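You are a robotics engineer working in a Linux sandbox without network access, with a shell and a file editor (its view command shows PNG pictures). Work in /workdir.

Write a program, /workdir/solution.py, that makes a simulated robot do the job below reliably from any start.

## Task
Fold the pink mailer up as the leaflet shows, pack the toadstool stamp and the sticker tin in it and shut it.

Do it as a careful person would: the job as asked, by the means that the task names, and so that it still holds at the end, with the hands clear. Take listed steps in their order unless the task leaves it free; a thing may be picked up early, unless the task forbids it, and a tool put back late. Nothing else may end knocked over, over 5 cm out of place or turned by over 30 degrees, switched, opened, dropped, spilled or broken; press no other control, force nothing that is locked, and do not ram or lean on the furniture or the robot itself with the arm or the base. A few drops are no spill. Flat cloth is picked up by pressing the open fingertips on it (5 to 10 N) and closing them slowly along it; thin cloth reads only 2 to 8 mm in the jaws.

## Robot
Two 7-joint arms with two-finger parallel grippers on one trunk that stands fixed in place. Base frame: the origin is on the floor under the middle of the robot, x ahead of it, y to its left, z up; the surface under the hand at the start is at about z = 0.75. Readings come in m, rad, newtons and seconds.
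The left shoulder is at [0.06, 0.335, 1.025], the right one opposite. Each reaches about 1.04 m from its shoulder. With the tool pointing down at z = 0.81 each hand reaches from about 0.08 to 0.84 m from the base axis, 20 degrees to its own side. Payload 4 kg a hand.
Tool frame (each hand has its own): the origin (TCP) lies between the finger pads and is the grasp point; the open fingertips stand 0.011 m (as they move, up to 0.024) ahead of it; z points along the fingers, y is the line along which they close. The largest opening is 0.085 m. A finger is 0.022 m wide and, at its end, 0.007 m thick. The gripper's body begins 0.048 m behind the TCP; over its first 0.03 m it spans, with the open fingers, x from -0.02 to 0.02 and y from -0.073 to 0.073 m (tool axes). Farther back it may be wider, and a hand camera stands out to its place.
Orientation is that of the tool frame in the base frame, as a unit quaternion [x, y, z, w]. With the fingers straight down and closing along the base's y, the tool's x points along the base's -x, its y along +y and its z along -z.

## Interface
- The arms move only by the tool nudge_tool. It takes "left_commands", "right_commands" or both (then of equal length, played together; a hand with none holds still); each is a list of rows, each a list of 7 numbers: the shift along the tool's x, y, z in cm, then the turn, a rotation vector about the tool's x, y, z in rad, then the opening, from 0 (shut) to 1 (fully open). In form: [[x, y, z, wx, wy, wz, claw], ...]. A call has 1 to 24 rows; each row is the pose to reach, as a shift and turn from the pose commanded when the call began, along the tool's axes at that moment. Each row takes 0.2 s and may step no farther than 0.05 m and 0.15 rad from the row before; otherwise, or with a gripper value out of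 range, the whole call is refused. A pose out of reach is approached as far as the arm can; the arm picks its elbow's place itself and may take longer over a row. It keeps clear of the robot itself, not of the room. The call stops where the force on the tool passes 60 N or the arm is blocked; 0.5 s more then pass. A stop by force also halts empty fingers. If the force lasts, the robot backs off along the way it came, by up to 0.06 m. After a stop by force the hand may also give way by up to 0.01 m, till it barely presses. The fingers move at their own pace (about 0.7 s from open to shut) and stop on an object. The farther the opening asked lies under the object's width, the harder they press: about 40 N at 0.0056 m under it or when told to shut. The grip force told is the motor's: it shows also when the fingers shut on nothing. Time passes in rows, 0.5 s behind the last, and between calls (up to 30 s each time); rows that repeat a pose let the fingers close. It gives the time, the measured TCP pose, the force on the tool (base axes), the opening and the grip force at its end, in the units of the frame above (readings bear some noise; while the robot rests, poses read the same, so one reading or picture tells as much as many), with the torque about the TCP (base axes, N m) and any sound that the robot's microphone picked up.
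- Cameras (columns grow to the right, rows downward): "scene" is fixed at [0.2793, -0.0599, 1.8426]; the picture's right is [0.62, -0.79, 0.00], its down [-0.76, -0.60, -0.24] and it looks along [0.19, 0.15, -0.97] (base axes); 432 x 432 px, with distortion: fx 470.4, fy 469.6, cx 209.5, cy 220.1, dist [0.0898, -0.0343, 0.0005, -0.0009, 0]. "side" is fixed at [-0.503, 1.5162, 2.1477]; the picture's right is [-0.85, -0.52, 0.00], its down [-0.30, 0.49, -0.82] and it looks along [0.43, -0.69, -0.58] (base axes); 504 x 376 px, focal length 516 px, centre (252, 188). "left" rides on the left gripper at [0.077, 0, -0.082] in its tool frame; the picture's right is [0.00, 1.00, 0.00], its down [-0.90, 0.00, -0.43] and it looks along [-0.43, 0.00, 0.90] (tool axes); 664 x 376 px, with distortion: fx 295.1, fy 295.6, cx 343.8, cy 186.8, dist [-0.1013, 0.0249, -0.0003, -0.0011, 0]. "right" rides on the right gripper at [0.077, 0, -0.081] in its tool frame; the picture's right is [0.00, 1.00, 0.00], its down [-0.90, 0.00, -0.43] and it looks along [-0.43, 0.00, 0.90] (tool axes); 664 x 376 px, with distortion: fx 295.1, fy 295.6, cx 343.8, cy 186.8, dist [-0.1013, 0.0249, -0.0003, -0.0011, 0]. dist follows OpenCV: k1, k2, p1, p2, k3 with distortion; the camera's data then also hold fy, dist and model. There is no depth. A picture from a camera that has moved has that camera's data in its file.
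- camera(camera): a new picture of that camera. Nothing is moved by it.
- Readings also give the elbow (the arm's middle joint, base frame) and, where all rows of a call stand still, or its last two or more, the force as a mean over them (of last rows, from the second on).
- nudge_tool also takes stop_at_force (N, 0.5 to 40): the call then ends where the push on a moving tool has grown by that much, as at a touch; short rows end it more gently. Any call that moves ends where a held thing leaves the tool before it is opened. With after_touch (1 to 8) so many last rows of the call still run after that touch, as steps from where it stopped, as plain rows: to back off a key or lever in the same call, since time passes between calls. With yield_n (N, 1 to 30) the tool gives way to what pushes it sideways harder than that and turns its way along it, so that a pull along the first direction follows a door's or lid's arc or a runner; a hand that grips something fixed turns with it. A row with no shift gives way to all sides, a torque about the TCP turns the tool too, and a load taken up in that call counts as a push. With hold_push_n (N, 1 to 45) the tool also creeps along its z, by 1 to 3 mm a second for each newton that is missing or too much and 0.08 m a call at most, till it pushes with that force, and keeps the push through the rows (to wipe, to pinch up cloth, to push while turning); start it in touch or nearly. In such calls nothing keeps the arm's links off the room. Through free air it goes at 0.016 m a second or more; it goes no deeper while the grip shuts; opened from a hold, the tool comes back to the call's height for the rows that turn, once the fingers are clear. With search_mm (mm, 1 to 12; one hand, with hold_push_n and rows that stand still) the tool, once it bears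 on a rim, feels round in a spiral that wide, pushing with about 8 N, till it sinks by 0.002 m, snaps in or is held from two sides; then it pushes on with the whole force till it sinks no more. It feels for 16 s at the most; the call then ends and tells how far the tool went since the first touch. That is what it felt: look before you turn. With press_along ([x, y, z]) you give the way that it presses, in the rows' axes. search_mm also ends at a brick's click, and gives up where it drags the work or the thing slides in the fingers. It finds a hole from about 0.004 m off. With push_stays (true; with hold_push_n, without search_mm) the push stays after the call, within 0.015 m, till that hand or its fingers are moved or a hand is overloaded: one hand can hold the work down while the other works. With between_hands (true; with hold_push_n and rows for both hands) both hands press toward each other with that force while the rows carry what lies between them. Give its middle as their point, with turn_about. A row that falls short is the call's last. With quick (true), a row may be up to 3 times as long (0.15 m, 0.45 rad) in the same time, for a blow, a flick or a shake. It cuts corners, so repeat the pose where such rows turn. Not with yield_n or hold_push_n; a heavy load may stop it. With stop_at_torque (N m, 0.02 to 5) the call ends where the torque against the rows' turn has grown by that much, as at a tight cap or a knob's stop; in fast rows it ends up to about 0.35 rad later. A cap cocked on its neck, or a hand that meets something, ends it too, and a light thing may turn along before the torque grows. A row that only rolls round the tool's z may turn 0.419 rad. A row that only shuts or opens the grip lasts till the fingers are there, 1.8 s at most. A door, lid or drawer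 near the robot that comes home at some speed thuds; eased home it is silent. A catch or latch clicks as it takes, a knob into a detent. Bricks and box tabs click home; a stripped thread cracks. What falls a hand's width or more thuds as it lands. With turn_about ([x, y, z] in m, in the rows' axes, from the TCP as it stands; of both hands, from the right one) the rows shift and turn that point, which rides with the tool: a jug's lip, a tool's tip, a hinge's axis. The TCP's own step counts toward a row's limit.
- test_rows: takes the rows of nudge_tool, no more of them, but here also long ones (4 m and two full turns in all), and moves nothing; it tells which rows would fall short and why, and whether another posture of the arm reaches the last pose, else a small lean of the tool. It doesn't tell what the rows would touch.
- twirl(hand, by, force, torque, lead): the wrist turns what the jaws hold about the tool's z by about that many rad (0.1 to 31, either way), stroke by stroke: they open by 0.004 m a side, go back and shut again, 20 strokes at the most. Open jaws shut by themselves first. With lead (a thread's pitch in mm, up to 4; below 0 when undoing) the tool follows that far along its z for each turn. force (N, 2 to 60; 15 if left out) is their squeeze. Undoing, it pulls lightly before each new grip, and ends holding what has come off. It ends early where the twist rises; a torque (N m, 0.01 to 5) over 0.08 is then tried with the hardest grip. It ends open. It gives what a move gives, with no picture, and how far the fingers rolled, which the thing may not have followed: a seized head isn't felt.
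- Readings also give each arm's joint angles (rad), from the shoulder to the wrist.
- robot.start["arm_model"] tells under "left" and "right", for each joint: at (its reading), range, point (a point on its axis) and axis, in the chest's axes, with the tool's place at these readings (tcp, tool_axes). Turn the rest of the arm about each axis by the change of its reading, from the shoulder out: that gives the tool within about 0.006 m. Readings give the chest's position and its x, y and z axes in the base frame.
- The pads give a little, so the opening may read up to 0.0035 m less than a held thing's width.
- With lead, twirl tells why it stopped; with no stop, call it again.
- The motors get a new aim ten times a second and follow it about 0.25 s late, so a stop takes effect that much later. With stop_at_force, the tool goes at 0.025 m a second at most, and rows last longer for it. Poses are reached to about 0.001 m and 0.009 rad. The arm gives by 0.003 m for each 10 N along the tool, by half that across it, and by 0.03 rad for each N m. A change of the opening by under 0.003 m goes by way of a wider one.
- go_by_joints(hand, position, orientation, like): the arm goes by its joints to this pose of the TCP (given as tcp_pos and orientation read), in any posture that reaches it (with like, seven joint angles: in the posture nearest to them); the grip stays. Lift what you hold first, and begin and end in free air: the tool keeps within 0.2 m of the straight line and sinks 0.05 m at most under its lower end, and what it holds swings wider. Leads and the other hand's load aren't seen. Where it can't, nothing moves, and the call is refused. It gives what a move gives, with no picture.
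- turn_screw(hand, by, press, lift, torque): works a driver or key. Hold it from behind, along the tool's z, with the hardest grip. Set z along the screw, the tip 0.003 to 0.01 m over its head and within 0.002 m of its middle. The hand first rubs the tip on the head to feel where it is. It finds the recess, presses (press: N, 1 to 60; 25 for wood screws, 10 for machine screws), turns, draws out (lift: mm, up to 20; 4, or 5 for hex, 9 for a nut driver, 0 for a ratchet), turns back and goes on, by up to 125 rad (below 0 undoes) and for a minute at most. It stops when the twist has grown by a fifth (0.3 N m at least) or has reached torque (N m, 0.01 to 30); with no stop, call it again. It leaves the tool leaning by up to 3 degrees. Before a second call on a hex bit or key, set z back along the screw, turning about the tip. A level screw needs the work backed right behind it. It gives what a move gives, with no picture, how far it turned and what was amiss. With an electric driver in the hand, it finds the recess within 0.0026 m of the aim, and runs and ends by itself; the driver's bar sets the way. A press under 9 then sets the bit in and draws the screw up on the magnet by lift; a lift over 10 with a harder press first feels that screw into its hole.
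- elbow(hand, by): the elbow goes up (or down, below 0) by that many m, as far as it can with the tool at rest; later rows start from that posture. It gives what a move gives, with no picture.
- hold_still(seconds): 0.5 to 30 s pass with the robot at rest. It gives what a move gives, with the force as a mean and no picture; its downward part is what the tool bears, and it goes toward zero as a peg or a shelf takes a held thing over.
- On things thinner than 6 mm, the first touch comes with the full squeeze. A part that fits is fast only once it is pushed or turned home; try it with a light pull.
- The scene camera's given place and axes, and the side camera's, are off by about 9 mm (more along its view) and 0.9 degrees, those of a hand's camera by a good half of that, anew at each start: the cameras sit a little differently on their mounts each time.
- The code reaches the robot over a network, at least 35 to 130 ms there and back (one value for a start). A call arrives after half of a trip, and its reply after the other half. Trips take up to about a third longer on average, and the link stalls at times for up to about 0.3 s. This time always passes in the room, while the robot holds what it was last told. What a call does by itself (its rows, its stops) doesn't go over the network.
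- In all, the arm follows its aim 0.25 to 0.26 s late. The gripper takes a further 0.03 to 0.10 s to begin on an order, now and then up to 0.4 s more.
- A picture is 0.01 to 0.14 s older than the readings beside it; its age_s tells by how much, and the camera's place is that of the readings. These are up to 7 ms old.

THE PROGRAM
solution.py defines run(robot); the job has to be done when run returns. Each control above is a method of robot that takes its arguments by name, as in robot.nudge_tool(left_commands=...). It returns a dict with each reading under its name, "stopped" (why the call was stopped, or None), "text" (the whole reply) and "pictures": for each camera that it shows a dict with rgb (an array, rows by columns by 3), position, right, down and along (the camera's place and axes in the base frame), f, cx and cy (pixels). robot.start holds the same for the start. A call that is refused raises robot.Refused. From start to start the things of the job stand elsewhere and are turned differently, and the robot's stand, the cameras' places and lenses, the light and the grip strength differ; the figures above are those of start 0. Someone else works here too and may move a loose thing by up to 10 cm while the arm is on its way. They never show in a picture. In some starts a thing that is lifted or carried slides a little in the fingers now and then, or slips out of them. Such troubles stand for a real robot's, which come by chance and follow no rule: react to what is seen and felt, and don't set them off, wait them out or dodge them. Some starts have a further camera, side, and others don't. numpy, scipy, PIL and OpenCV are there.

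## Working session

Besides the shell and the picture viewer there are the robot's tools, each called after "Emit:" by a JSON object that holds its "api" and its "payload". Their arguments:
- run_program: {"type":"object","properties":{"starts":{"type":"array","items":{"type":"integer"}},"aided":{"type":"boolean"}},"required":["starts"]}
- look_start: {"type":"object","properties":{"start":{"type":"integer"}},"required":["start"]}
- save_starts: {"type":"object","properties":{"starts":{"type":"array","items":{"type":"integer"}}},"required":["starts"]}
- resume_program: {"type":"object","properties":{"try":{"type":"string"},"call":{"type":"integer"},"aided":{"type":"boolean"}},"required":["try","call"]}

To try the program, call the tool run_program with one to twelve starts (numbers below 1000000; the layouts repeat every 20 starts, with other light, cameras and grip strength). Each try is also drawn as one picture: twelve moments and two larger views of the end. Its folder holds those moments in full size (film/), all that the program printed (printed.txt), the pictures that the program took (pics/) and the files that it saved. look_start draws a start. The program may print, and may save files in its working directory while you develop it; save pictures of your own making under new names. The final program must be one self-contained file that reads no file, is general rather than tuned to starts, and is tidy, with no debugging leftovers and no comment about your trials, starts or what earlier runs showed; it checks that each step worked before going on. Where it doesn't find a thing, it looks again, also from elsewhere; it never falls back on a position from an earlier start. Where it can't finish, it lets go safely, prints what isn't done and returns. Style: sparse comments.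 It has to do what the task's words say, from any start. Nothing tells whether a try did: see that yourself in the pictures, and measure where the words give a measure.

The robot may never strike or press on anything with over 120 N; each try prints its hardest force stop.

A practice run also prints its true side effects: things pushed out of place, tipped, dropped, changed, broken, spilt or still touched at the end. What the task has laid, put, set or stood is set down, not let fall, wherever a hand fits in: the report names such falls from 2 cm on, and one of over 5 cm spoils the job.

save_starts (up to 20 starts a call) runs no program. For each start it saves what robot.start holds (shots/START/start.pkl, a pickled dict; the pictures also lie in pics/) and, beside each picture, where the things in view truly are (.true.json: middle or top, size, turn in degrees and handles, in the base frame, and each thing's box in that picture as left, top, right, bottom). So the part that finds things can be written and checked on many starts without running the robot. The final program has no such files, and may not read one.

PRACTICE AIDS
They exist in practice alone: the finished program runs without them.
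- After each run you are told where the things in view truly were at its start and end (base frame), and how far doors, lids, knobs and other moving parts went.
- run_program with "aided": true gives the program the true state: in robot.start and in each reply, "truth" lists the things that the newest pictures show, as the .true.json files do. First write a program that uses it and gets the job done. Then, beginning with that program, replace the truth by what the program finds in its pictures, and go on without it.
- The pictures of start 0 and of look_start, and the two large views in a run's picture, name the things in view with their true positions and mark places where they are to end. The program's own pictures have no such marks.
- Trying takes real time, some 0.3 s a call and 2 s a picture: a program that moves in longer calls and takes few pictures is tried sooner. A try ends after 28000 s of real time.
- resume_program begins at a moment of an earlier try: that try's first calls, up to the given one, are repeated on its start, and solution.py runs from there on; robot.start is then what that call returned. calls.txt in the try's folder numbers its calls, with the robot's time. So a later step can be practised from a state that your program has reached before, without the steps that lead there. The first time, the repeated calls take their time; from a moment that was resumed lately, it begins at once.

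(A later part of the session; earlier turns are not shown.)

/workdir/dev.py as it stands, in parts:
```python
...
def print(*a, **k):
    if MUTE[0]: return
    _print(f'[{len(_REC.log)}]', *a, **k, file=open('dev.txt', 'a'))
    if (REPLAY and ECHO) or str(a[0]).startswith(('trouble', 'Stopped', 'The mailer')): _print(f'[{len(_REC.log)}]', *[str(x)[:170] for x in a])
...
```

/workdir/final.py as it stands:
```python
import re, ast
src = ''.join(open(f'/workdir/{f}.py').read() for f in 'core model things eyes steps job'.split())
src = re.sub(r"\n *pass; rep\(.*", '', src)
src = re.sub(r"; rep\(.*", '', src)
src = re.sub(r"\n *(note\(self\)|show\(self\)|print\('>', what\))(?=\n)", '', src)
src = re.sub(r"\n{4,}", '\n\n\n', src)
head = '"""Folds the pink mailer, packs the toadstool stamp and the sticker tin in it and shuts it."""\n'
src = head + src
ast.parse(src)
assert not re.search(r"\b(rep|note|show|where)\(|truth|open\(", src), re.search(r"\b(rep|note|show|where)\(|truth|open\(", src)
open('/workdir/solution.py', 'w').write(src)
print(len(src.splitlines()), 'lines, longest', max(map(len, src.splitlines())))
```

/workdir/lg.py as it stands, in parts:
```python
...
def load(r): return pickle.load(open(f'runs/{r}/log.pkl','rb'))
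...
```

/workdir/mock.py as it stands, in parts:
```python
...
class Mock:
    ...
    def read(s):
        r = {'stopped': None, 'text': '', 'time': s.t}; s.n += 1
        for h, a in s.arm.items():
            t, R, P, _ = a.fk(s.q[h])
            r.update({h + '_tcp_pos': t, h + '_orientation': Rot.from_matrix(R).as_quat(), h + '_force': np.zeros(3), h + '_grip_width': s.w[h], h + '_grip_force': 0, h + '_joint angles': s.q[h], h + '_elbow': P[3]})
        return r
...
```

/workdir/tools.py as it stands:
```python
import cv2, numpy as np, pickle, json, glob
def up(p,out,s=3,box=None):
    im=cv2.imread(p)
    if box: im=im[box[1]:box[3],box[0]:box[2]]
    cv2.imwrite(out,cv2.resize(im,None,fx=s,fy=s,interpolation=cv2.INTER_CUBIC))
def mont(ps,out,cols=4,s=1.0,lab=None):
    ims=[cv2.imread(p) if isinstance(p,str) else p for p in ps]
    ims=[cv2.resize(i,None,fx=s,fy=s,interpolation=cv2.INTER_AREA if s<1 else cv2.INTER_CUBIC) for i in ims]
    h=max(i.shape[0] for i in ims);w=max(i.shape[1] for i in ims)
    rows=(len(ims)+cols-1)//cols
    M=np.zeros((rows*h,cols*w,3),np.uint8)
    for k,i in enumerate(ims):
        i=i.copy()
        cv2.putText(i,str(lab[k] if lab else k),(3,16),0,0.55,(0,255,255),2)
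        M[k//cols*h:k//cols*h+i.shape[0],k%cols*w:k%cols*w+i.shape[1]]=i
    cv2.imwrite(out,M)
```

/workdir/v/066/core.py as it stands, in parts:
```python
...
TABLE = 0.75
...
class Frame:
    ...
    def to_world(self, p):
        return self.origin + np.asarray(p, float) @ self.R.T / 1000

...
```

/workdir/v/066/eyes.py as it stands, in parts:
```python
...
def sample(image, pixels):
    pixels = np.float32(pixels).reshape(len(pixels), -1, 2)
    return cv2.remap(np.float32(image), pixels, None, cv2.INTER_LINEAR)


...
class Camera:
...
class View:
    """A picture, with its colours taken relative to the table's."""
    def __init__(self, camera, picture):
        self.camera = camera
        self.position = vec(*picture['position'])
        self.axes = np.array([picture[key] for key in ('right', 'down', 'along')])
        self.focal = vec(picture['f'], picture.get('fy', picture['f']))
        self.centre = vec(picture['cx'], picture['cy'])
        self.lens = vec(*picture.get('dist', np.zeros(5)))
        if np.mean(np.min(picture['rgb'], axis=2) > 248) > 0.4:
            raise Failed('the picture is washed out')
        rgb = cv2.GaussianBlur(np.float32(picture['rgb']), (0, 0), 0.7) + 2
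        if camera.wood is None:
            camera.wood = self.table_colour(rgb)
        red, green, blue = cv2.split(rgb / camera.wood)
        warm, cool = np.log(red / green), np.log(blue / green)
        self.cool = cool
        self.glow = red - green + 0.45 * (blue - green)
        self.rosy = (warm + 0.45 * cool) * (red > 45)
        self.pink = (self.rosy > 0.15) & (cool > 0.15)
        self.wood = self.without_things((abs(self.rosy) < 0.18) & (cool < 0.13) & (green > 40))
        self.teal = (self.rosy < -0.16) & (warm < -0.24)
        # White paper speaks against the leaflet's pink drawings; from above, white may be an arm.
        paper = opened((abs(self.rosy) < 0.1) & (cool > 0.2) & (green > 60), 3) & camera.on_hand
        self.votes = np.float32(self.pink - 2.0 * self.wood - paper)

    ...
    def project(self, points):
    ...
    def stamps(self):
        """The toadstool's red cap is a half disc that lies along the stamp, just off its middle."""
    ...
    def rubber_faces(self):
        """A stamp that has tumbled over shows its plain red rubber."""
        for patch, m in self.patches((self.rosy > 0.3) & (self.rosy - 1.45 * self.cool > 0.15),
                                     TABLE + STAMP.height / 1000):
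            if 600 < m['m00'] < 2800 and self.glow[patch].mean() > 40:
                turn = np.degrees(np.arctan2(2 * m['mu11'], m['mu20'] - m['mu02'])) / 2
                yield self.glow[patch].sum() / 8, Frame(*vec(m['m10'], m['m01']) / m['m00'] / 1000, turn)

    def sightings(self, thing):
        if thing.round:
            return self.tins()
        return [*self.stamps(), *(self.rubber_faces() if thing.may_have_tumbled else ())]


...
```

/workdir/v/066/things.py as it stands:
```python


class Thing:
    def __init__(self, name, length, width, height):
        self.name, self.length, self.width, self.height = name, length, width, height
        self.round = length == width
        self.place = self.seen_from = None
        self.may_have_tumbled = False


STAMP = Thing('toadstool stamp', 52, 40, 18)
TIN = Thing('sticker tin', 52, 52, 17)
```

View /workdir/pics/miss.png

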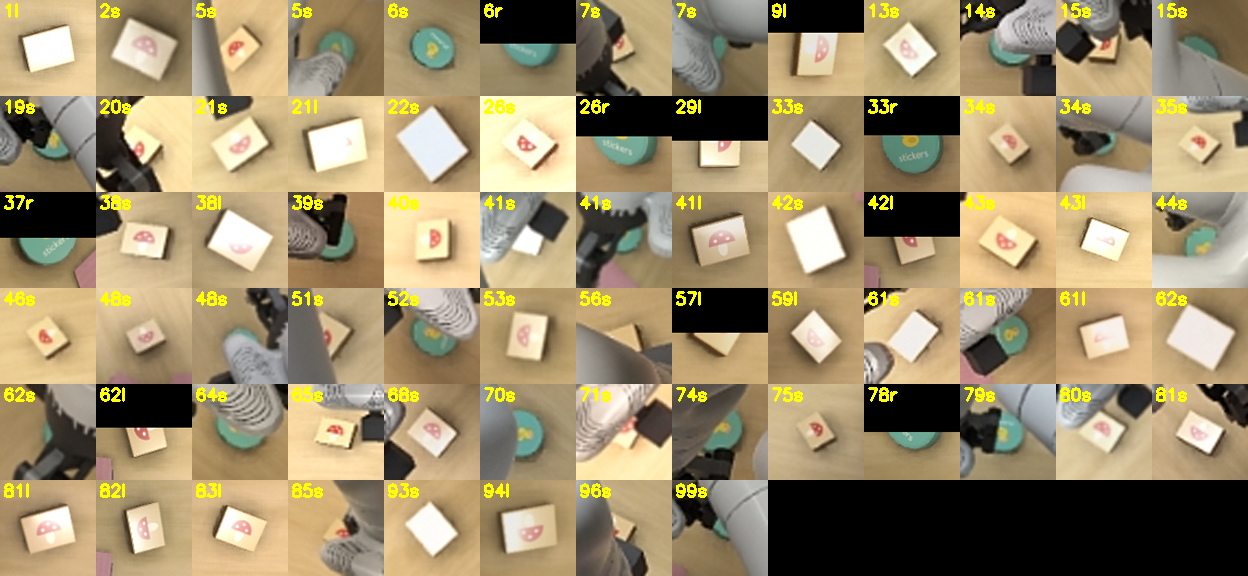

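```bash
cd /workdir && cat > /tmp/fp2.py <<'E'
import glob,pickle,sys,json
exec(''.join(open(f).read() for f in ('core.py','model.py','things.py','eyes.py')))
out=[]
def crop(v,pic,p,tag):
    x,y=v.project(np.r_[p.origin[:2],TABLE+.018][None])[0].astype(int)
    im=cv2.copyMakeBorder(np.ascontiguousarray(pic['rgb'][...,::-1]),80,80,80,80,0)
    out.append((tag,im[y+20:y+140,x+20:x+140].copy()))
n=0
for d in sys.argv[2:]:
    D=pickle.load(open(d+'/log.pkl','rb')); cams={n:Camera(n!='scene') for n in ('scene','left','right')}; T={t['name']:t for t in D['start'].get('truth',[])}
    for i,(name,kw,r) in enumerate(D['log']):
        if isinstance(r,str): continue
        T.update({t['name']:t for t in r.get('truth',[])})
        if name!='camera': continue
        c=kw['camera']
        if c=='scene' and D['log'][i+1][0]!='camera': continue
        try: v=View(cams[c],r['pictures'][c])
        except Failed: continue
        n+=1
        for th in (STAMP,TIN):
            for q,p in v.sightings(th):
                if .2<p.origin[0]<.73 and abs(p.origin[1])<.62 and th.name in T and np.linalg.norm(p.origin[:2]-T[th.name]['centre'][:2])>.07:
                    print(d[5:],i+1,c,th.name[:4],int(q),p.origin[:2].round(2),flush=True); crop(v,r['pictures'][c],p,f'{d[14:]}@{i+1}')
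print(n,'views')
pickle.dump(out,open(sys.argv[1],'wb'))
E
ls -d runs/066_* runs/060_* | grep -v 060_start125 > /tmp/la; ls -d runs/054_* runs/045_* > /tmp/lb
(python3 /tmp/fp2.py /tmp/fa.pkl $(cat /tmp/la) > /tmp/fa.txt 2>&1 & python3 /tmp/fp2.py /tmp/fb.pkl $(cat /tmp/lb) > /tmp/fb.txt 2>&1; wait); cat /tmp/fa.txt /tmp/fb.txt | tail -60
```

```text
060_start126 213 left toad 1185 [0.73 0.07]
1533 views
054_start109 368 right toad 4379 [ 0.67 -0.2 ]
1881 views
```

```bash
cd /workdir && python3 - <<'E'
import pickle,cv2,numpy as np
from tools import mont
o=pickle.load(open('/tmp/fa.pkl','rb'))+pickle.load(open('/tmp/fb.pkl','rb'))
ims=[cv2.resize(i,None,fx=3,fy=3) for _,i in o]
ims+= [cv2.imread('runs/060_start126/pics/213_left.png'),cv2.imread('runs/054_start109/pics/368_right.png'),cv2.imread('shots/1077/pics/000_right.png')]
mont(ims,'pics/fp.png',cols=2)
E
```

```text
(no output)
```

View /workdir/pics/fp.png

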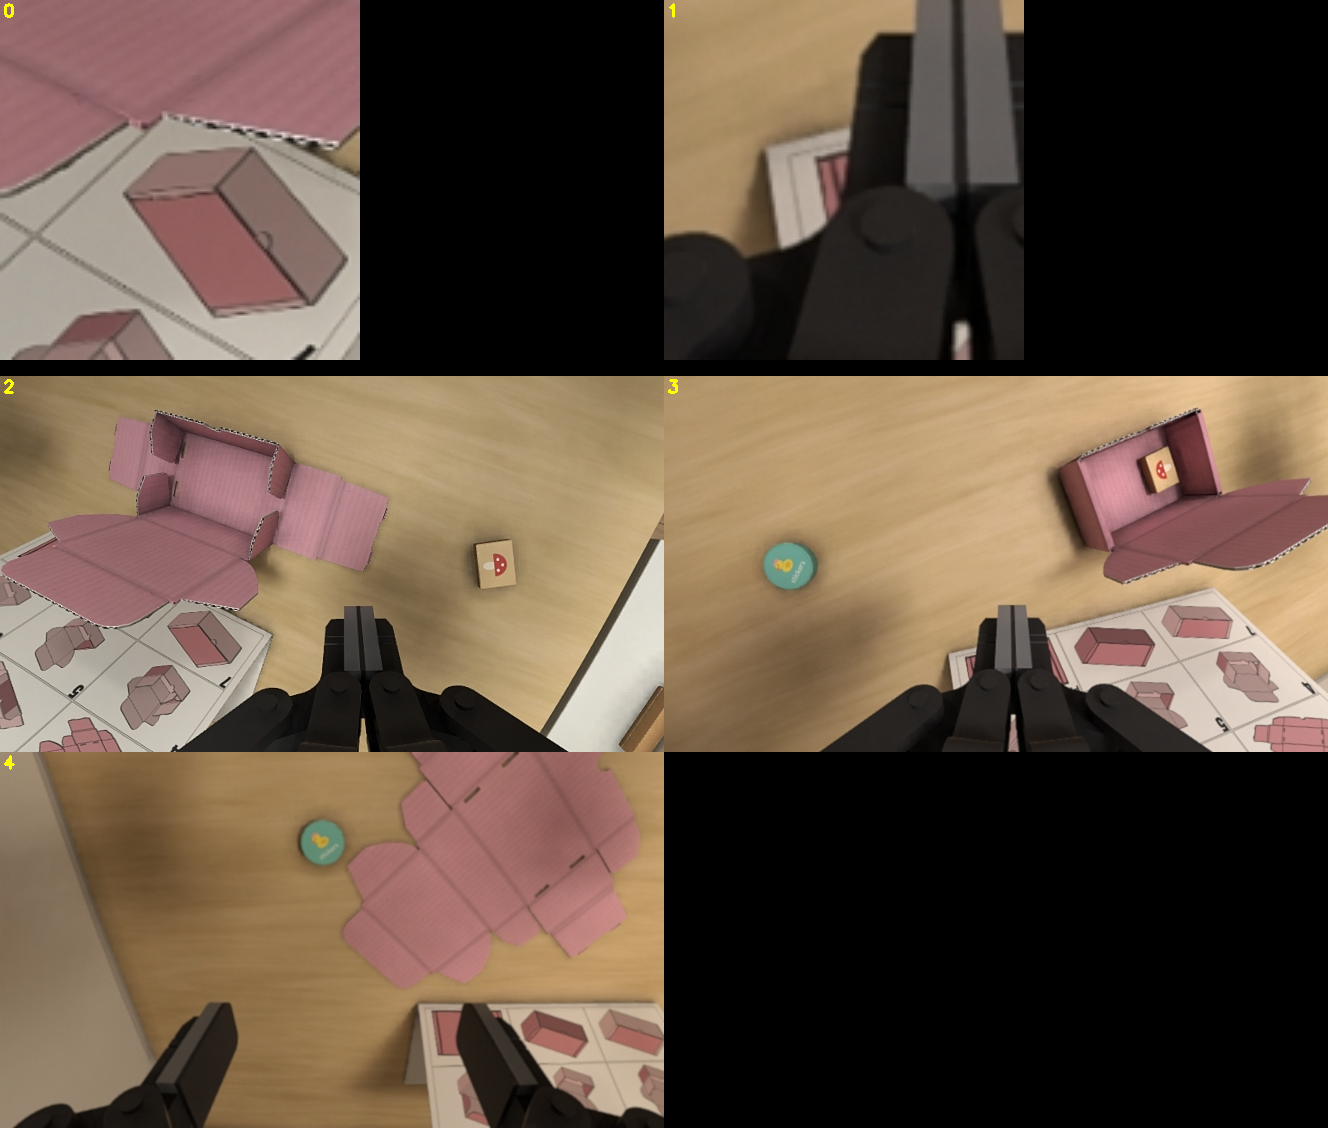

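```bash
cd /workdir && sed -i 's/^        paper = opened(\(.*\) & camera.on_hand$/        self.paper = opened(\1 \& camera.on_hand/; s/2.0 \* self.wood - paper)/2.0 * self.wood - self.paper)/' eyes.py && grep -n "paper" eyes.py && cat > /tmp/fp3.py <<'E'
import glob,pickle,sys,json
exec(''.join(open(f).read() for f in ('core.py','model.py','things.py','eyes.py')))
def ring(v,p,r):
    return float(sample(v.paper, v.project(p.to_world([(r*c,r*s,18) for c,s in map(cs,range(0,360,10))]))).mean())
out=[]
for d in sys.argv[2:]:
    D=pickle.load(open(d+'/log.pkl','rb')); cams={n:Camera(n!='scene') for n in ('scene','left','right')}; T={t['name']:t for t in D['start'].get('truth',[])}
    for i,(name,kw,r) in enumerate(D['log']):
        if isinstance(r,str): continue
        T.update({t['name']:t for t in r.get('truth',[])})
        if name!='camera' or kw['camera']=='scene': continue
        c=kw['camera']
        try: v=View(cams[c],r['pictures'][c])
        except Failed: continue
        for q,p in v.stamps():
            if .2<p.origin[0]<.85 and abs(p.origin[1])<.62 and STAMP.name in T:
                out.append((np.linalg.norm(p.origin[:2]-T[STAMP.name]['centre'][:2])<.07,p.origin[0],ring(v,p,40),ring(v,p,50),d[5:],i+1))
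pickle.dump(out,open(sys.argv[1],'wb'))
E
(python3 /tmp/fp3.py /tmp/fa.pkl $(cat /tmp/la) & python3 /tmp/fp3.py /tmp/fb.pkl $(cat /tmp/lb); wait); python3 - <<'E'
import pickle,numpy as np
o=pickle.load(open('/tmp/fa.pkl','rb'))+pickle.load(open('/tmp/fb.pkl','rb'))
t=[x for x in o if x[0]]; f=[x for x in o if not x[0]]
print(len(t),len(f))
print('true worst',[(round(x[2],2),round(x[3],2),x[4],x[5]) for x in sorted(t,key=lambda x:-x[2])[:12]])
print('true >0.05',sum(x[2]>.05 for x in t),'>0.1',sum(x[2]>.1 for x in t))
print('false',[(round(x[1],2),round(x[2],2),round(x[3],2)) for x in sorted(f,key=lambda x:x[1])[:40]])
E
```

```text
68:        # White paper speaks against the leaflet's pink drawings; from above, white may be an arm.
69:        self.paper = opened((abs(self.rosy) < 0.1) & (cool > 0.2) & (green > 60), 3) & camera.on_hand
70:        self.votes = np.float32(self.pink - 2.0 * self.wood - self.paper)
1700 13
true worst [(0.0, 0.0, '060_start124', 5), (0.0, 0.0, '060_start124', 8), (0.0, 0.0, '060_start124', 11), (0.0, 0.0, '060_start124', 15), (0.0, 0.0, '060_start124', 18), (0.0, 0.0, '060_start124', 31), (0.0, 0.0, '060_start124', 46), (0.0, 0.0, '060_start124', 58), (0.0, 0.0, '060_start124', 78), (0.0, 0.0, '060_start124', 97), (0.0, 0.0, '060_start124', 110), (0.0, 0.0, '060_start124', 129)]
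true >0.05 0 >0.1 0
false [(np.float64(0.67), 0.19, 0.1), (np.float64(0.73), 0.33, 0.33), (np.float64(0.74), 0.53, 0.42), (np.float64(0.75), 0.0, 0.0), (np.float64(0.76), 0.29, 0.45), (np.float64(0.77), 0.0, 0.0), (np.float64(0.77), 0.0, 0.0), (np.float64(0.77), 0.0, 0.0), (np.float64(0.77), 0.0, 0.0), (np.float64(0.77), 0.0, 0.0), (np.float64(0.78), 0.74, 0.5), (np.float64(0.81), 0.03, 0.0), (np.float64(0.82), 0.06, 0.0)]
```

```bash
cd /workdir && python3 - <<'E'
s=open('eyes.py').read()
old="""        return [*self.stamps(), *(self.rubber_faces() if thing.may_have_tumbled else ())]
"""
new="""        seen = [*self.stamps(), *(self.rubber_faces() if thing.may_have_tumbled else ())]
        return [(quality, place) for quality, place in seen if not self.on_leaflet(place)]
"""
assert old in s
s=s.replace(old,new)
s=s.replace("""    def sightings(self, thing):
""","""    def on_leaflet(self, place):
        ring = place.to_world([(40 * c, 40 * s, STAMP.height) for c, s in map(cs, range(0, 360, 10))])
        return sample(self.paper, self.project(ring)).mean() > 0.08

    def sightings(self, thing):
""")
open('eyes.py','w').write(s)
E
python3 ev5.py 1077 1078; python3 /tmp/fp2.py /tmp/x.pkl runs/060_start126 runs/054_start109; python3 final.py && python3 -m py_compile solution.py && (python3 -m pyflakes solution.py 2>&1 | head); grep -n "#" solution.py; python3 - <<'E'
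import ast,re
src=open('/workdir/solution.py').read()
t=ast.parse(src)
names=[n.name for n in ast.walk(t) if isinstance(n,(ast.FunctionDef,ast.ClassDef))]
names+=[x.id for n in t.body if isinstance(n,ast.Assign) for tg in n.targets for x in ast.walk(tg) if isinstance(x,ast.Name)]
print('unused:',[n for n in names if len(re.findall(r'\b'+n+r'\b',src))<2])
E
tail -20 solution.py
```

```text
1077  miss-toad-right
158 views
1446 lines, longest 118
python3.13: No module named pyflakes
262:# The mailer's blank in mm: the base's middle is the origin, the lid lies toward +v.
394:        # White paper speaks against the leaflet's pink drawings; from above, white may be an arm.
890:# Each mark: the flap's angle, the hand's lean outward and backward, its camera's azimuth, the radius.
1003:            # A light pinch, stroked downward, draws the tabs into their slots.
1008:                # A back wall that is off upright stands in the way of the side's top.
1055:    # Passing over the thing lays it flat if it stands on its edge.
1268:        # Where a move was only a reflection on the arm, the next attempt goes on regardless.
1333:        # The lid's far end is within reach only while the blank lies aslant.
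unused: []
            self.attempt('shut the lid', lambda: shut_lid(arms, RIGHT, lean), {'lid': 91, 'tuck': 89, **wings})
            if self.angle('lid') > 75 and self.angle('lid') + self.angle('tuck') > 150:
                return
        raise Failed('the lid does not stay shut')


def run(robot):
    job = Job(robot)
    stages = [(job.survey, 'find the mailer'), (job.fold_walls, 'fold the front and back walls'),
              (job.fold_ears, 'fold the ears'), (job.fold_sides, 'fold the side walls'),
              (job.pack, 'pack the stamp and the tin'), (job.shut, 'shut the lid')]
    for i, (stage, _) in enumerate(stages):
        try:
            stage()
        except Exception as trouble:
            print(f'Stopped: {trouble}. Not done: ' + ', '.join(words for _, words in stages[i:]) + '.')
            with suppress(Failed, robot.Refused):
                withdraw(job.arms)
            return
    print('The mailer is folded, packed and shut.')
```

```bash
cd /workdir && mkdir -p v/067 && cp core.py model.py things.py eyes.py steps.py job.py v/067/ && cp solution.py v/067/final_solution.py && md5sum solution.py
```

```text
7807597c8a9fb40a4ae6e5fe9c55e932  solution.py
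```

Emit:
{"api": "run_program", "payload": {"starts": [140,141,142,143,144,145,146,147,148,149], "aided": false}}

```text
start 140: the program ran to its end; ended at 782 s after 423 calls; force stops 0; side effects: none; picture: runs/067_start140/film.png
truly, at the start (base frame, m): pink mailer middle [0.506, -0.005, 0.751], turned -128.0 degrees; toadstool stamp middle [0.492, 0.349, 0.759], turned -169.0 degrees; pink mailer inside top [0.509, -0.007, 0.753], turned -128.0 degrees; sticker tin middle [0.42, -0.338, 0.758], turned -7.0 degrees; pink mailer right wall top middle [0.413, -0.123, 0.751], turned to 0.0 degrees (shut 90.0, open 0.0); pink mailer right inner wall middle [0.393, -0.149, 0.751], turned to 0.0 degrees (shut 90.0, open 0.0); pink mailer right outer wall middle [0.433, -0.098, 0.751], turned to -0.0 degrees (shut 90.0, open 0.0); pink mailer right back ear middle [0.503, -0.14, 0.751], turned to 0.0 degrees (shut 90.0, open 0.0); pink mailer left front ear middle [0.508, 0.131, 0.751], turned to -0.0 degrees (shut 90.0, open 0.0); pink mailer right front ear middle [0.374, -0.04, 0.751], turned to -0.0 degrees (shut 90.0, open 0.0); pink mailer right lid wing middle [0.575, -0.184, 0.751], turned to 0.0 degrees (shut 90.0, open 0.0); pink mailer front wall middle [0.44, 0.046, 0.751], turned to 0.0 degrees (shut 90.0, open 0.0); pink mailer back wall middle [0.571, -0.056, 0.751], turned to -0.0 degrees (shut 90.0, open 0.0); pink mailer left outer wall middle [0.578, 0.088, 0.751], turned to -0.0 degrees (shut 90.0, open 0.0); pink mailer left wall top middle [0.598, 0.114, 0.751], turned to 0.0 degrees (shut 90.0, open 0.0); pink mailer lid middle [0.635, -0.106, 0.751], turned to -0.0 degrees (shut 90.0, open 0.0)
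truly, at the end (base frame, m): pink mailer middle [0.528, 0.07, 0.751], turned -87.0 degrees; toadstool stamp middle [0.527, 0.121, 0.762], turned 4.0 degrees; pink mailer inside top [0.532, 0.07, 0.753], turned -87.0 degrees; sticker tin middle [0.528, 0.053, 0.761], turned 56.0 degrees; pink mailer right wall top middle [0.533, -0.015, 0.811], turned to 86.8 degrees (shut 90.0, open 0.0); pink mailer left wall top middle [0.523, 0.155, 0.811], turned to 90.4 degrees (shut 90.0, open 0.0); pink mailer right outer wall middle [0.533, -0.018, 0.781], turned to 89.5 degrees (shut 90.0, open 0.0); pink mailer left outer wall middle [0.523, 0.159, 0.781], turned to 89.5 degrees (shut 90.0, open 0.0); pink mailer right lid wing middle [0.533, -0.006, 0.787], turned to 90.8 degrees (shut 90.0, open 0.0); pink mailer left lid wing middle [0.524, 0.147, 0.787], turned to 91.0 degrees (shut 90.0, open 0.0); pink mailer left back ear middle [0.553, 0.157, 0.779], turned to 89.5 degrees (shut 90.0, open 0.0); pink mailer right inner wall middle [0.532, -0.011, 0.782], turned to 92.5 degrees (shut 90.0, open 0.0); pink mailer right front ear middle [0.502, -0.016, 0.78], turned to 89.5 degrees (shut 90.0, open 0.0); pink mailer left inner wall middle [0.523, 0.152, 0.781], turned to 88.9 degrees (shut 90.0, open 0.0); pink mailer right back ear middle [0.562, -0.013, 0.779], turned to 89.5 degrees (shut 90.0, open 0.0); pink mailer left front ear middle [0.493, 0.154, 0.78], turned to 89.5 degrees (shut 90.0, open 0.0)
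truly, parts that move: pink mailer right wall top turns from 90 (shut) to 0 (open) degrees: 0 at the start, -0.8 to 99.1 on the way, 86.8 at the end; pink mailer right inner wall turns from 90 (shut) to 0 (open) degrees: 0 at the start, 0 to 107.8 on the way, 92.5 at the end; pink mailer right outer wall turns from 90 (shut) to 0 (open) degrees: -0 at the start, -0 to 90.4 on the way, 89.5 at the end; pink mailer right back ear turns from 90 (shut) to 0 (open) degrees: 0 at the start, -34.4 to 166.4 on the way, 89.5 at the end; pink mailer left front ear turns from 90 (shut) to 0 (open) degrees: -0 at the start, -36.2 to 170.3 on the way, 89.5 at the end; pink mailer right front ear turns from 90 (shut) to 0 (open) degrees: -0 at the start, -36.2 to 170.8 on the way, 89.5 at the end; pink mailer right lid wing turns from 90 (shut) to 0 (open) degrees: 0 at the start, 0 to 172 on the way, 90.8 at the end; pink mailer front wall turns from 90 (shut) to 0 (open) degrees: 0 at the start, 0 to 151.9 on the way, 89.2 at the end
The mailer is folded, packed and shut.

start 141: the program ran to its end; ended at 793 s after 433 calls; force stops 0; side effects: none; picture: runs/067_start141/film.png
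truly, at the start (base frame, m): pink mailer middle [0.539, 0.055, 0.751], turned 163.0 degrees; toadstool stamp middle [0.472, 0.282, 0.759], turned 106.0 degrees; pink mailer inside top [0.537, 0.051, 0.753], turned 163.0 degrees; sticker tin middle [0.496, -0.25, 0.758], turned 150.0 degrees; pink mailer lid middle [0.49, -0.103, 0.751], turned to -0.0 degrees (shut 90.0, open 0.0); pink mailer left lid wing middle [0.584, -0.132, 0.751], turned to 0.0 degrees (shut 90.0, open 0.0); pink mailer tuck flap middle [0.467, -0.177, 0.751], turned to -0.0 degrees (shut 90.0, open 0.0); pink mailer back wall middle [0.514, -0.025, 0.751], turned to -0.0 degrees (shut 90.0, open 0.0); pink mailer left back ear middle [0.618, -0.055, 0.751], turned to 0.0 degrees (shut 90.0, open 0.0); pink mailer right lid wing middle [0.396, -0.074, 0.751], turned to 0.0 degrees (shut 90.0, open 0.0); pink mailer right back ear middle [0.411, 0.009, 0.751], turned to 0.0 degrees (shut 90.0, open 0.0); pink mailer right front ear middle [0.459, 0.165, 0.751], turned to -0.0 degrees (shut 90.0, open 0.0); pink mailer left outer wall middle [0.651, 0.02, 0.751], turned to -0.0 degrees (shut 90.0, open 0.0); pink mailer front wall middle [0.563, 0.134, 0.751], turned to 0.0 degrees (shut 90.0, open 0.0); pink mailer left wall top middle [0.683, 0.01, 0.751], turned to 0.0 degrees (shut 90.0, open 0.0); pink mailer right outer wall middle [0.426, 0.089, 0.751], turned to -0.0 degrees (shut 90.0, open 0.0)
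truly, at the end (base frame, m): pink mailer middle [0.525, 0.068, 0.751], turned -87.0 degrees; toadstool stamp middle [0.523, 0.114, 0.762], turned 5.0 degrees; pink mailer inside top [0.529, 0.068, 0.753], turned -87.0 degrees; sticker tin middle [0.523, 0.052, 0.761], turned -148.0 degrees; pink mailer right wall top middle [0.53, -0.017, 0.81], turned to 90.7 degrees (shut 90.0, open 0.0); pink mailer left wall top middle [0.52, 0.153, 0.811], turned to 90.3 degrees (shut 90.0, open 0.0); pink mailer right outer wall middle [0.53, -0.021, 0.781], turned to 89.5 degrees (shut 90.0, open 0.0); pink mailer left outer wall middle [0.52, 0.156, 0.781], turned to 89.5 degrees (shut 90.0, open 0.0); pink mailer right lid wing middle [0.531, -0.009, 0.787], turned to 91.0 degrees (shut 90.0, open 0.0); pink mailer left lid wing middle [0.521, 0.144, 0.787], turned to 91.0 degrees (shut 90.0, open 0.0); pink mailer left back ear middle [0.549, 0.154, 0.779], turned to 89.5 degrees (shut 90.0, open 0.0); pink mailer right inner wall middle [0.53, -0.014, 0.781], turned to 88.6 degrees (shut 90.0, open 0.0); pink mailer right front ear middle [0.5, -0.019, 0.78], turned to 89.5 degrees (shut 90.0, open 0.0); pink mailer left inner wall middle [0.52, 0.149, 0.781], turned to 89.0 degrees (shut 90.0, open 0.0); pink mailer right back ear middle [0.56, -0.016, 0.779], turned to 89.5 degrees (shut 90.0, open 0.0); pink mailer left front ear middle [0.49, 0.151, 0.78], turned to 89.5 degrees (shut 90.0, open 0.0)
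truly, parts that move: pink mailer lid turns from 90 (shut) to 0 (open) degrees: -0 at the start, -6.3 to 91.5 on the way, 91.5 at the end; pink mailer left lid wing turns from 90 (shut) to 0 (open) degrees: 0 at the start, -1 to 172 on the way, 91 at the end; pink mailer tuck flap turns from 90 (shut) to 0 (open) degrees: -0 at the start, -0 to 106.4 on the way, 88.1 at the end; pink mailer back wall turns from 90 (shut) to 0 (open) degrees: -0 at the start, -0 to 151 on the way, 91.1 at the end; pink mailer left back ear turns from 90 (shut) to 0 (open) degrees: 0 at the start, -34 to 166.1 on the way, 89.5 at the end; pink mailer right lid wing turns from 90 (shut) to 0 (open) degrees: 0 at the start, 0 to 172 on the way, 91 at the end; pink mailer right back ear turns from 90 (shut) to 0 (open) degrees: 0 at the start, -34 to 168.3 on the way, 89.5 at the end; pink mailer right front ear turns from 90 (shut) to 0 (open) degrees: -0 at the start, -40.1 to 169.4 on the way, 89.5 at the end
The mailer is folded, packed and shut.

start 142: the program ran to its end; ended at 817 s after 441 calls; force stops 0; side effects: none; picture: runs/067_start142/film.png
truly, at the start (base frame, m): pink mailer middle [0.409, 0.038, 0.751], turned -93.0 degrees; toadstool stamp middle [0.341, 0.288, 0.759], turned -164.0 degrees; pink mailer inside top [0.413, 0.038, 0.753], turned -93.0 degrees; sticker tin middle [0.55, -0.229, 0.758], turned -116.0 degrees; pink mailer left inner wall middle [0.418, 0.221, 0.751], turned to 0.0 degrees (shut 90.0, open 0.0); pink mailer left wall top middle [0.416, 0.189, 0.751], turned to 0.0 degrees (shut 90.0, open 0.0); pink mailer left back ear middle [0.496, 0.142, 0.751], turned to 0.0 degrees (shut 90.0, open 0.0); pink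 mailer left outer wall middle [0.415, 0.156, 0.751], turned to -0.0 degrees (shut 90.0, open 0.0); pink mailer left lid wing middle [0.578, 0.128, 0.751], turned to 0.0 degrees (shut 90.0, open 0.0); pink mailer left front ear middle [0.333, 0.151, 0.751], turned to -0.0 degrees (shut 90.0, open 0.0); pink mailer right back ear middle [0.485, -0.074, 0.751], turned to 0.0 degrees (shut 90.0, open 0.0); pink mailer back wall middle [0.492, 0.034, 0.751], turned to -0.0 degrees (shut 90.0, open 0.0); pink mailer right inner wall middle [0.399, -0.145, 0.751], turned to 0.0 degrees (shut 90.0, open 0.0); pink mailer right lid wing middle [0.568, -0.069, 0.751], turned to 0.0 degrees (shut 90.0, open 0.0); pink mailer right wall top middle [0.401, -0.113, 0.751], turned to 0.0 degrees (shut 90.0, open 0.0); pink mailer lid middle [0.573, 0.03, 0.751], turned to -0.0 degrees (shut 90.0, open 0.0)
truly, at the end (base frame, m): pink mailer middle [0.526, 0.071, 0.751], turned -85.0 degrees; toadstool stamp middle [0.522, 0.122, 0.762], turned 9.0 degrees; pink mailer inside top [0.53, 0.072, 0.753], turned -85.0 degrees; sticker tin middle [0.524, 0.055, 0.761], turned -51.0 degrees; pink mailer right wall top middle [0.534, -0.013, 0.81], turned to 91.0 degrees (shut 90.0, open 0.0); pink mailer left wall top middle [0.519, 0.156, 0.81], turned to 90.7 degrees (shut 90.0, open 0.0); pink mailer right outer wall middle [0.534, -0.017, 0.781], turned to 89.5 degrees (shut 90.0, open 0.0); pink mailer right lid wing middle [0.534, -0.005, 0.787], turned to 90.9 degrees (shut 90.0, open 0.0); pink mailer right front ear middle [0.504, -0.016, 0.78], turned to 89.5 degrees (shut 90.0, open 0.0); pink mailer right inner wall middle [0.534, -0.01, 0.781], turned to 88.3 degrees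 (shut 90.0, open 0.0); pink mailer left outer wall middle [0.518, 0.16, 0.781], turned to 89.5 degrees (shut 90.0, open 0.0); pink mailer left back ear middle [0.548, 0.159, 0.779], turned to 89.5 degrees (shut 90.0, open 0.0); pink mailer left lid wing middle [0.52, 0.148, 0.787], turned to 91.1 degrees (shut 90.0, open 0.0); pink mailer right back ear middle [0.563, -0.011, 0.779], turned to 89.5 degrees (shut 90.0, open 0.0); pink mailer left inner wall middle [0.519, 0.153, 0.781], turned to 88.6 degrees (shut 90.0, open 0.0); pink mailer left front ear middle [0.488, 0.154, 0.78], turned to 89.5 degrees (shut 90.0, open 0.0)
truly, parts that move: pink mailer left inner wall turns from 90 (shut) to 0 (open) degrees: 0 at the start, 0 to 109.1 on the way, 88.6 at the end; pink mailer left wall top turns from 90 (shut) to 0 (open) degrees: 0 at the start, -0.9 to 98.9 on the way, 90.7 at the end; pink mailer left back ear turns from 90 (shut) to 0 (open) degrees: 0 at the start, -35.5 to 163.6 on the way, 89.5 at the end; pink mailer left outer wall turns from 90 (shut) to 0 (open) degrees: -0 at the start, -0.1 to 90.4 on the way, 89.5 at the end; pink mailer left lid wing turns from 90 (shut) to 0 (open) degrees: 0 at the start, 0 to 172 on the way, 91.1 at the end; pink mailer left front ear turns from 90 (shut) to 0 (open) degrees: -0 at the start, -36.3 to 172 on the way, 89.5 at the end; pink mailer right back ear turns from 90 (shut) to 0 (open) degrees: 0 at the start, -35.5 to 164.4 on the way, 89.5 at the end; pink mailer back wall turns from 90 (shut) to 0 (open) degrees: -0 at the start, -0 to 151.5 on the way, 91.2 at the end
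The mailer is folded, packed and shut.

start 143: the program ran to its end; ended at 816 s after 446 calls; force stops 0; side effects: none; picture: runs/067_start143/film.png
truly, at the start (base frame, m): pink mailer middle [0.386, -0.079, 0.751], turned -66.0 degrees; toadstool stamp middle [0.431, 0.216, 0.759], turned 71.0 degrees; pink mailer inside top [0.389, -0.078, 0.753], turned -66.0 degrees; sticker tin middle [0.538, -0.335, 0.758], turned -167.0 degrees; pink mailer left lid wing middle [0.496, 0.078, 0.751], turned to 0.0 degrees (shut 90.0, open 0.0); pink mailer left back ear middle [0.416, 0.053, 0.751], turned to 0.0 degrees (shut 90.0, open 0.0); pink mailer lid middle [0.536, -0.012, 0.751], turned to -0.0 degrees (shut 90.0, open 0.0); pink mailer back wall middle [0.462, -0.045, 0.751], turned to -0.0 degrees (shut 90.0, open 0.0); pink mailer left outer wall middle [0.337, 0.028, 0.751], turned to -0.0 degrees (shut 90.0, open 0.0); pink mailer right inner wall middle [0.461, -0.246, 0.751], turned to 0.0 degrees (shut 90.0, open 0.0); pink mailer left wall top middle [0.324, 0.058, 0.751], turned to 0.0 degrees (shut 90.0, open 0.0); pink mailer left inner wall middle [0.311, 0.087, 0.751], turned to 0.0 degrees (shut 90.0, open 0.0); pink mailer right wall top middle [0.448, -0.217, 0.751], turned to 0.0 degrees (shut 90.0, open 0.0); pink mailer tuck flap middle [0.607, 0.02, 0.751], turned to -0.0 degrees (shut 90.0, open 0.0); pink mailer right outer wall middle [0.434, -0.187, 0.751], turned to -0.0 degrees (shut 90.0, open 0.0); pink mailer right front ear middle [0.356, -0.212, 0.751], turned to -0.0 degrees (shut 90.0, open 0.0)
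truly, at the end (base frame, m): pink mailer middle [0.526, 0.068, 0.751], turned -88.0 degrees; toadstool stamp middle [0.524, 0.114, 0.762], turned 3.0 degrees; pink mailer inside top [0.53, 0.068, 0.753], turned -88.0 degrees; sticker tin middle [0.525, 0.052, 0.761], turned -105.0 degrees; pink mailer right wall top middle [0.529, -0.018, 0.811], turned to 88.8 degrees (shut 90.0, open 0.0); pink mailer left wall top middle [0.522, 0.153, 0.811], turned to 86.2 degrees (shut 90.0, open 0.0); pink mailer right outer wall middle [0.529, -0.021, 0.781], turned to 89.5 degrees (shut 90.0, open 0.0); pink mailer right lid wing middle [0.529, -0.009, 0.787], turned to 90.7 degrees (shut 90.0, open 0.0); pink mailer left outer wall middle [0.522, 0.156, 0.781], turned to 89.5 degrees (shut 90.0, open 0.0); pink mailer right inner wall middle [0.529, -0.014, 0.782], turned to 90.5 degrees (shut 90.0, open 0.0); pink mailer right back ear middle [0.558, -0.016, 0.779], turned to 89.5 degrees (shut 90.0, open 0.0); pink mailer right front ear middle [0.498, -0.019, 0.78], turned to 89.5 degrees (shut 90.0, open 0.0); pink mailer left lid wing middle [0.523, 0.144, 0.787], turned to 90.8 degrees (shut 90.0, open 0.0); pink mailer left back ear middle [0.552, 0.154, 0.779], turned to 89.5 degrees (shut 90.0, open 0.0); pink mailer left inner wall middle [0.522, 0.149, 0.782], turned to 93.2 degrees (shut 90.0, open 0.0); pink mailer left front ear middle [0.492, 0.151, 0.78], turned to 89.5 degrees (shut 90.0, open 0.0)
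truly, parts that move: pink mailer left lid wing turns from 90 (shut) to 0 (open) degrees: 0 at the start, 0 to 172 on the way, 90.8 at the end; pink mailer left back ear turns from 90 (shut) to 0 (open) degrees: 0 at the start, -33.7 to 166.4 on the way, 89.5 at the end; pink mailer lid turns from 90 (shut) to 0 (open) degrees: -0 at the start, -6.2 to 91.3 on the way, 91.3 at the end; pink mailer back wall turns from 90 (shut) to 0 (open) degrees: -0 at the start, -0 to 151 on the way, 91.2 at the end; pink mailer left outer wall turns from 90 (shut) to 0 (open) degrees: -0 at the start, -0.1 to 90.4 on the way, 89.5 at the end; pink mailer right inner wall turns from 90 (shut) to 0 (open) degrees: 0 at the start, 0 to 108.9 on the way, 90.5 at the end; pink mailer left wall top turns from 90 (shut) to 0 (open) degrees: 0 at the start, -0.9 to 98.9 on the way, 86.2 at the end; pink mailer left inner wall turns from 90 (shut) to 0 (open) degrees: 0 at the start, -0.1 to 109.4 on the way, 93.2 at the end
The mailer is folded, packed and shut.

start 144: the program ran to its end; ended at 882 s after 489 calls; force stops 0; side effects: none; picture: runs/067_start144/film.png
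truly, at the start (base frame, m): pink mailer middle [0.438, 0.109, 0.751], turned -86.0 degrees; toadstool stamp middle [0.602, 0.379, 0.759], turned 171.0 degrees; pink mailer inside top [0.442, 0.11, 0.753], turned -86.0 degrees; sticker tin middle [0.493, -0.228, 0.758], turned 48.0 degrees; pink mailer right inner wall middle [0.449, -0.073, 0.751], turned to 0.0 degrees (shut 90.0, open 0.0); pink mailer right wall top middle [0.448, -0.041, 0.751], turned to 0.0 degrees (shut 90.0, open 0.0); pink mailer left inner wall middle [0.427, 0.292, 0.751], turned to 0.0 degrees (shut 90.0, open 0.0); pink mailer right outer wall middle [0.445, -0.008, 0.751], turned to -0.0 degrees (shut 90.0, open 0.0); pink mailer left wall top middle [0.429, 0.26, 0.751], turned to 0.0 degrees (shut 90.0, open 0.0); pink mailer left outer wall middle [0.431, 0.227, 0.751], turned to -0.0 degrees (shut 90.0, open 0.0); pink mailer left back ear middle [0.513, 0.223, 0.751], turned to 0.0 degrees (shut 90.0, open 0.0); pink mailer right back ear middle [0.526, 0.006, 0.751], turned to 0.0 degrees (shut 90.0, open 0.0); pink mailer right front ear middle [0.363, -0.004, 0.751], turned to -0.0 degrees (shut 90.0, open 0.0); pink mailer left front ear middle [0.35, 0.213, 0.751], turned to -0.0 degrees (shut 90.0, open 0.0); pink mailer left lid wing middle [0.597, 0.218, 0.751], turned to 0.0 degrees (shut 90.0, open 0.0); pink mailer right lid wing middle [0.609, 0.021, 0.751], turned to 0.0 degrees (shut 90.0, open 0.0)
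truly, at the end (base frame, m): pink mailer middle [0.525, 0.068, 0.751], turned -84.0 degrees; toadstool stamp middle [0.521, 0.115, 0.762], turned -173.0 degrees; pink mailer inside top [0.529, 0.069, 0.753], turned -84.0 degrees; sticker tin middle [0.526, 0.05, 0.761], turned 114.0 degrees; pink mailer right wall top middle [0.534, -0.017, 0.811], turned to 86.5 degrees (shut 90.0, open 0.0); pink mailer left wall top middle [0.515, 0.153, 0.811], turned to 87.3 degrees (shut 90.0, open 0.0); pink mailer right outer wall middle [0.535, -0.02, 0.781], turned to 89.5 degrees (shut 90.0, open 0.0); pink mailer left outer wall middle [0.515, 0.156, 0.781], turned to 89.5 degrees (shut 90.0, open 0.0); pink mailer left back ear middle [0.545, 0.156, 0.779], turned to 89.5 degrees (shut 90.0, open 0.0); pink mailer right lid wing middle [0.534, -0.008, 0.787], turned to 90.5 degrees (shut 90.0, open 0.0); pink mailer left lid wing middle [0.517, 0.145, 0.787], turned to 90.0 degrees (shut 90.0, open 0.0); pink mailer right inner wall middle [0.534, -0.013, 0.782], turned to 92.7 degrees (shut 90.0, open 0.0); pink mailer right front ear middle [0.504, -0.02, 0.78], turned to 89.5 degrees (shut 90.0, open 0.0); pink mailer left inner wall middle [0.516, 0.149, 0.782], turned to 92.0 degrees (shut 90.0, open 0.0); pink mailer right back ear middle [0.564, -0.013, 0.779], turned to 89.5 degrees (shut 90.0, open 0.0); pink mailer left front ear middle [0.485, 0.149, 0.78], turned to 89.5 degrees (shut 90.0, open 0.0)
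truly, parts that move: pink mailer right inner wall turns from 90 (shut) to 0 (open) degrees: 0 at the start, 0 to 108.7 on the way, 92.7 at the end; pink mailer right wall top turns from 90 (shut) to 0 (open) degrees: 0 at the start, -0.8 to 98.6 on the way, 86.5 at the end; pink mailer left inner wall turns from 90 (shut) to 0 (open) degrees: 0 at the start, 0 to 109.9 on the way, 92 at the end; pink mailer right outer wall turns from 90 (shut) to 0 (open) degrees: -0 at the start, -0.1 to 90.4 on the way, 89.5 at the end; pink mailer left wall top turns from 90 (shut) to 0 (open) degrees: 0 at the start, -0.9 to 95.4 on the way, 87.3 at the end; pink mailer left outer wall turns from 90 (shut) to 0 (open) degrees: -0 at the start, -0.1 to 90.4 on the way, 89.5 at the end; pink mailer left back ear turns from 90 (shut) to 0 (open) degrees: 0 at the start, -33.7 to 165.2 on the way, 89.5 at the end; pink mailer right back ear turns from 90 (shut) to 0 (open) degrees: 0 at the start, -33.7 to 165.6 on the way, 89.5 at the end
trouble when trying to pack the toadstool stamp: stopped in row 9 (left hand): the held thing left the tool; the commanded pose is now the measured one
trouble when trying to pack the toadstool stamp: stopped in row 14 (left hand): the held thing left the tool; the commanded pose is now the measured one
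The mailer is folded, packed and shut.

start 145: the program ran to its end; ended at 785 s after 438 calls; force stops 0; side effects: none; picture: runs/067_start145/film.png
truly, at the start (base frame, m): pink mailer middle [0.426, -0.031, 0.751], turned -92.0 degrees; toadstool stamp middle [0.508, 0.376, 0.759], turned -102.0 degrees; pink mailer inside top [0.43, -0.031, 0.753], turned -92.0 degrees; sticker tin middle [0.428, -0.413, 0.758], turned -43.0 degrees; pink mailer left inner wall middle [0.433, 0.152, 0.751], turned to 0.0 degrees (shut 90.0, open 0.0); pink mailer left wall top middle [0.432, 0.12, 0.751], turned to 0.0 degrees (shut 90.0, open 0.0); pink mailer left back ear middle [0.512, 0.074, 0.751], turned to 0.0 degrees (shut 90.0, open 0.0); pink mailer left outer wall middle [0.431, 0.087, 0.751], turned to -0.0 degrees (shut 90.0, open 0.0); pink mailer right inner wall middle [0.419, -0.214, 0.751], turned to 0.0 degrees (shut 90.0, open 0.0); pink mailer left lid wing middle [0.595, 0.061, 0.751], turned to 0.0 degrees (shut 90.0, open 0.0); pink mailer right wall top middle [0.42, -0.182, 0.751], turned to 0.0 degrees (shut 90.0, open 0.0); pink mailer right outer wall middle [0.421, -0.149, 0.751], turned to -0.0 degrees (shut 90.0, open 0.0); pink mailer right back ear middle [0.503, -0.142, 0.751], turned to 0.0 degrees (shut 90.0, open 0.0); pink mailer left front ear middle [0.349, 0.081, 0.751], turned to -0.0 degrees (shut 90.0, open 0.0); pink mailer right lid wing middle [0.587, -0.136, 0.751], turned to 0.0 degrees (shut 90.0, open 0.0); pink mailer right front ear middle [0.34, -0.136, 0.751], turned to -0.0 degrees (shut 90.0, open 0.0)
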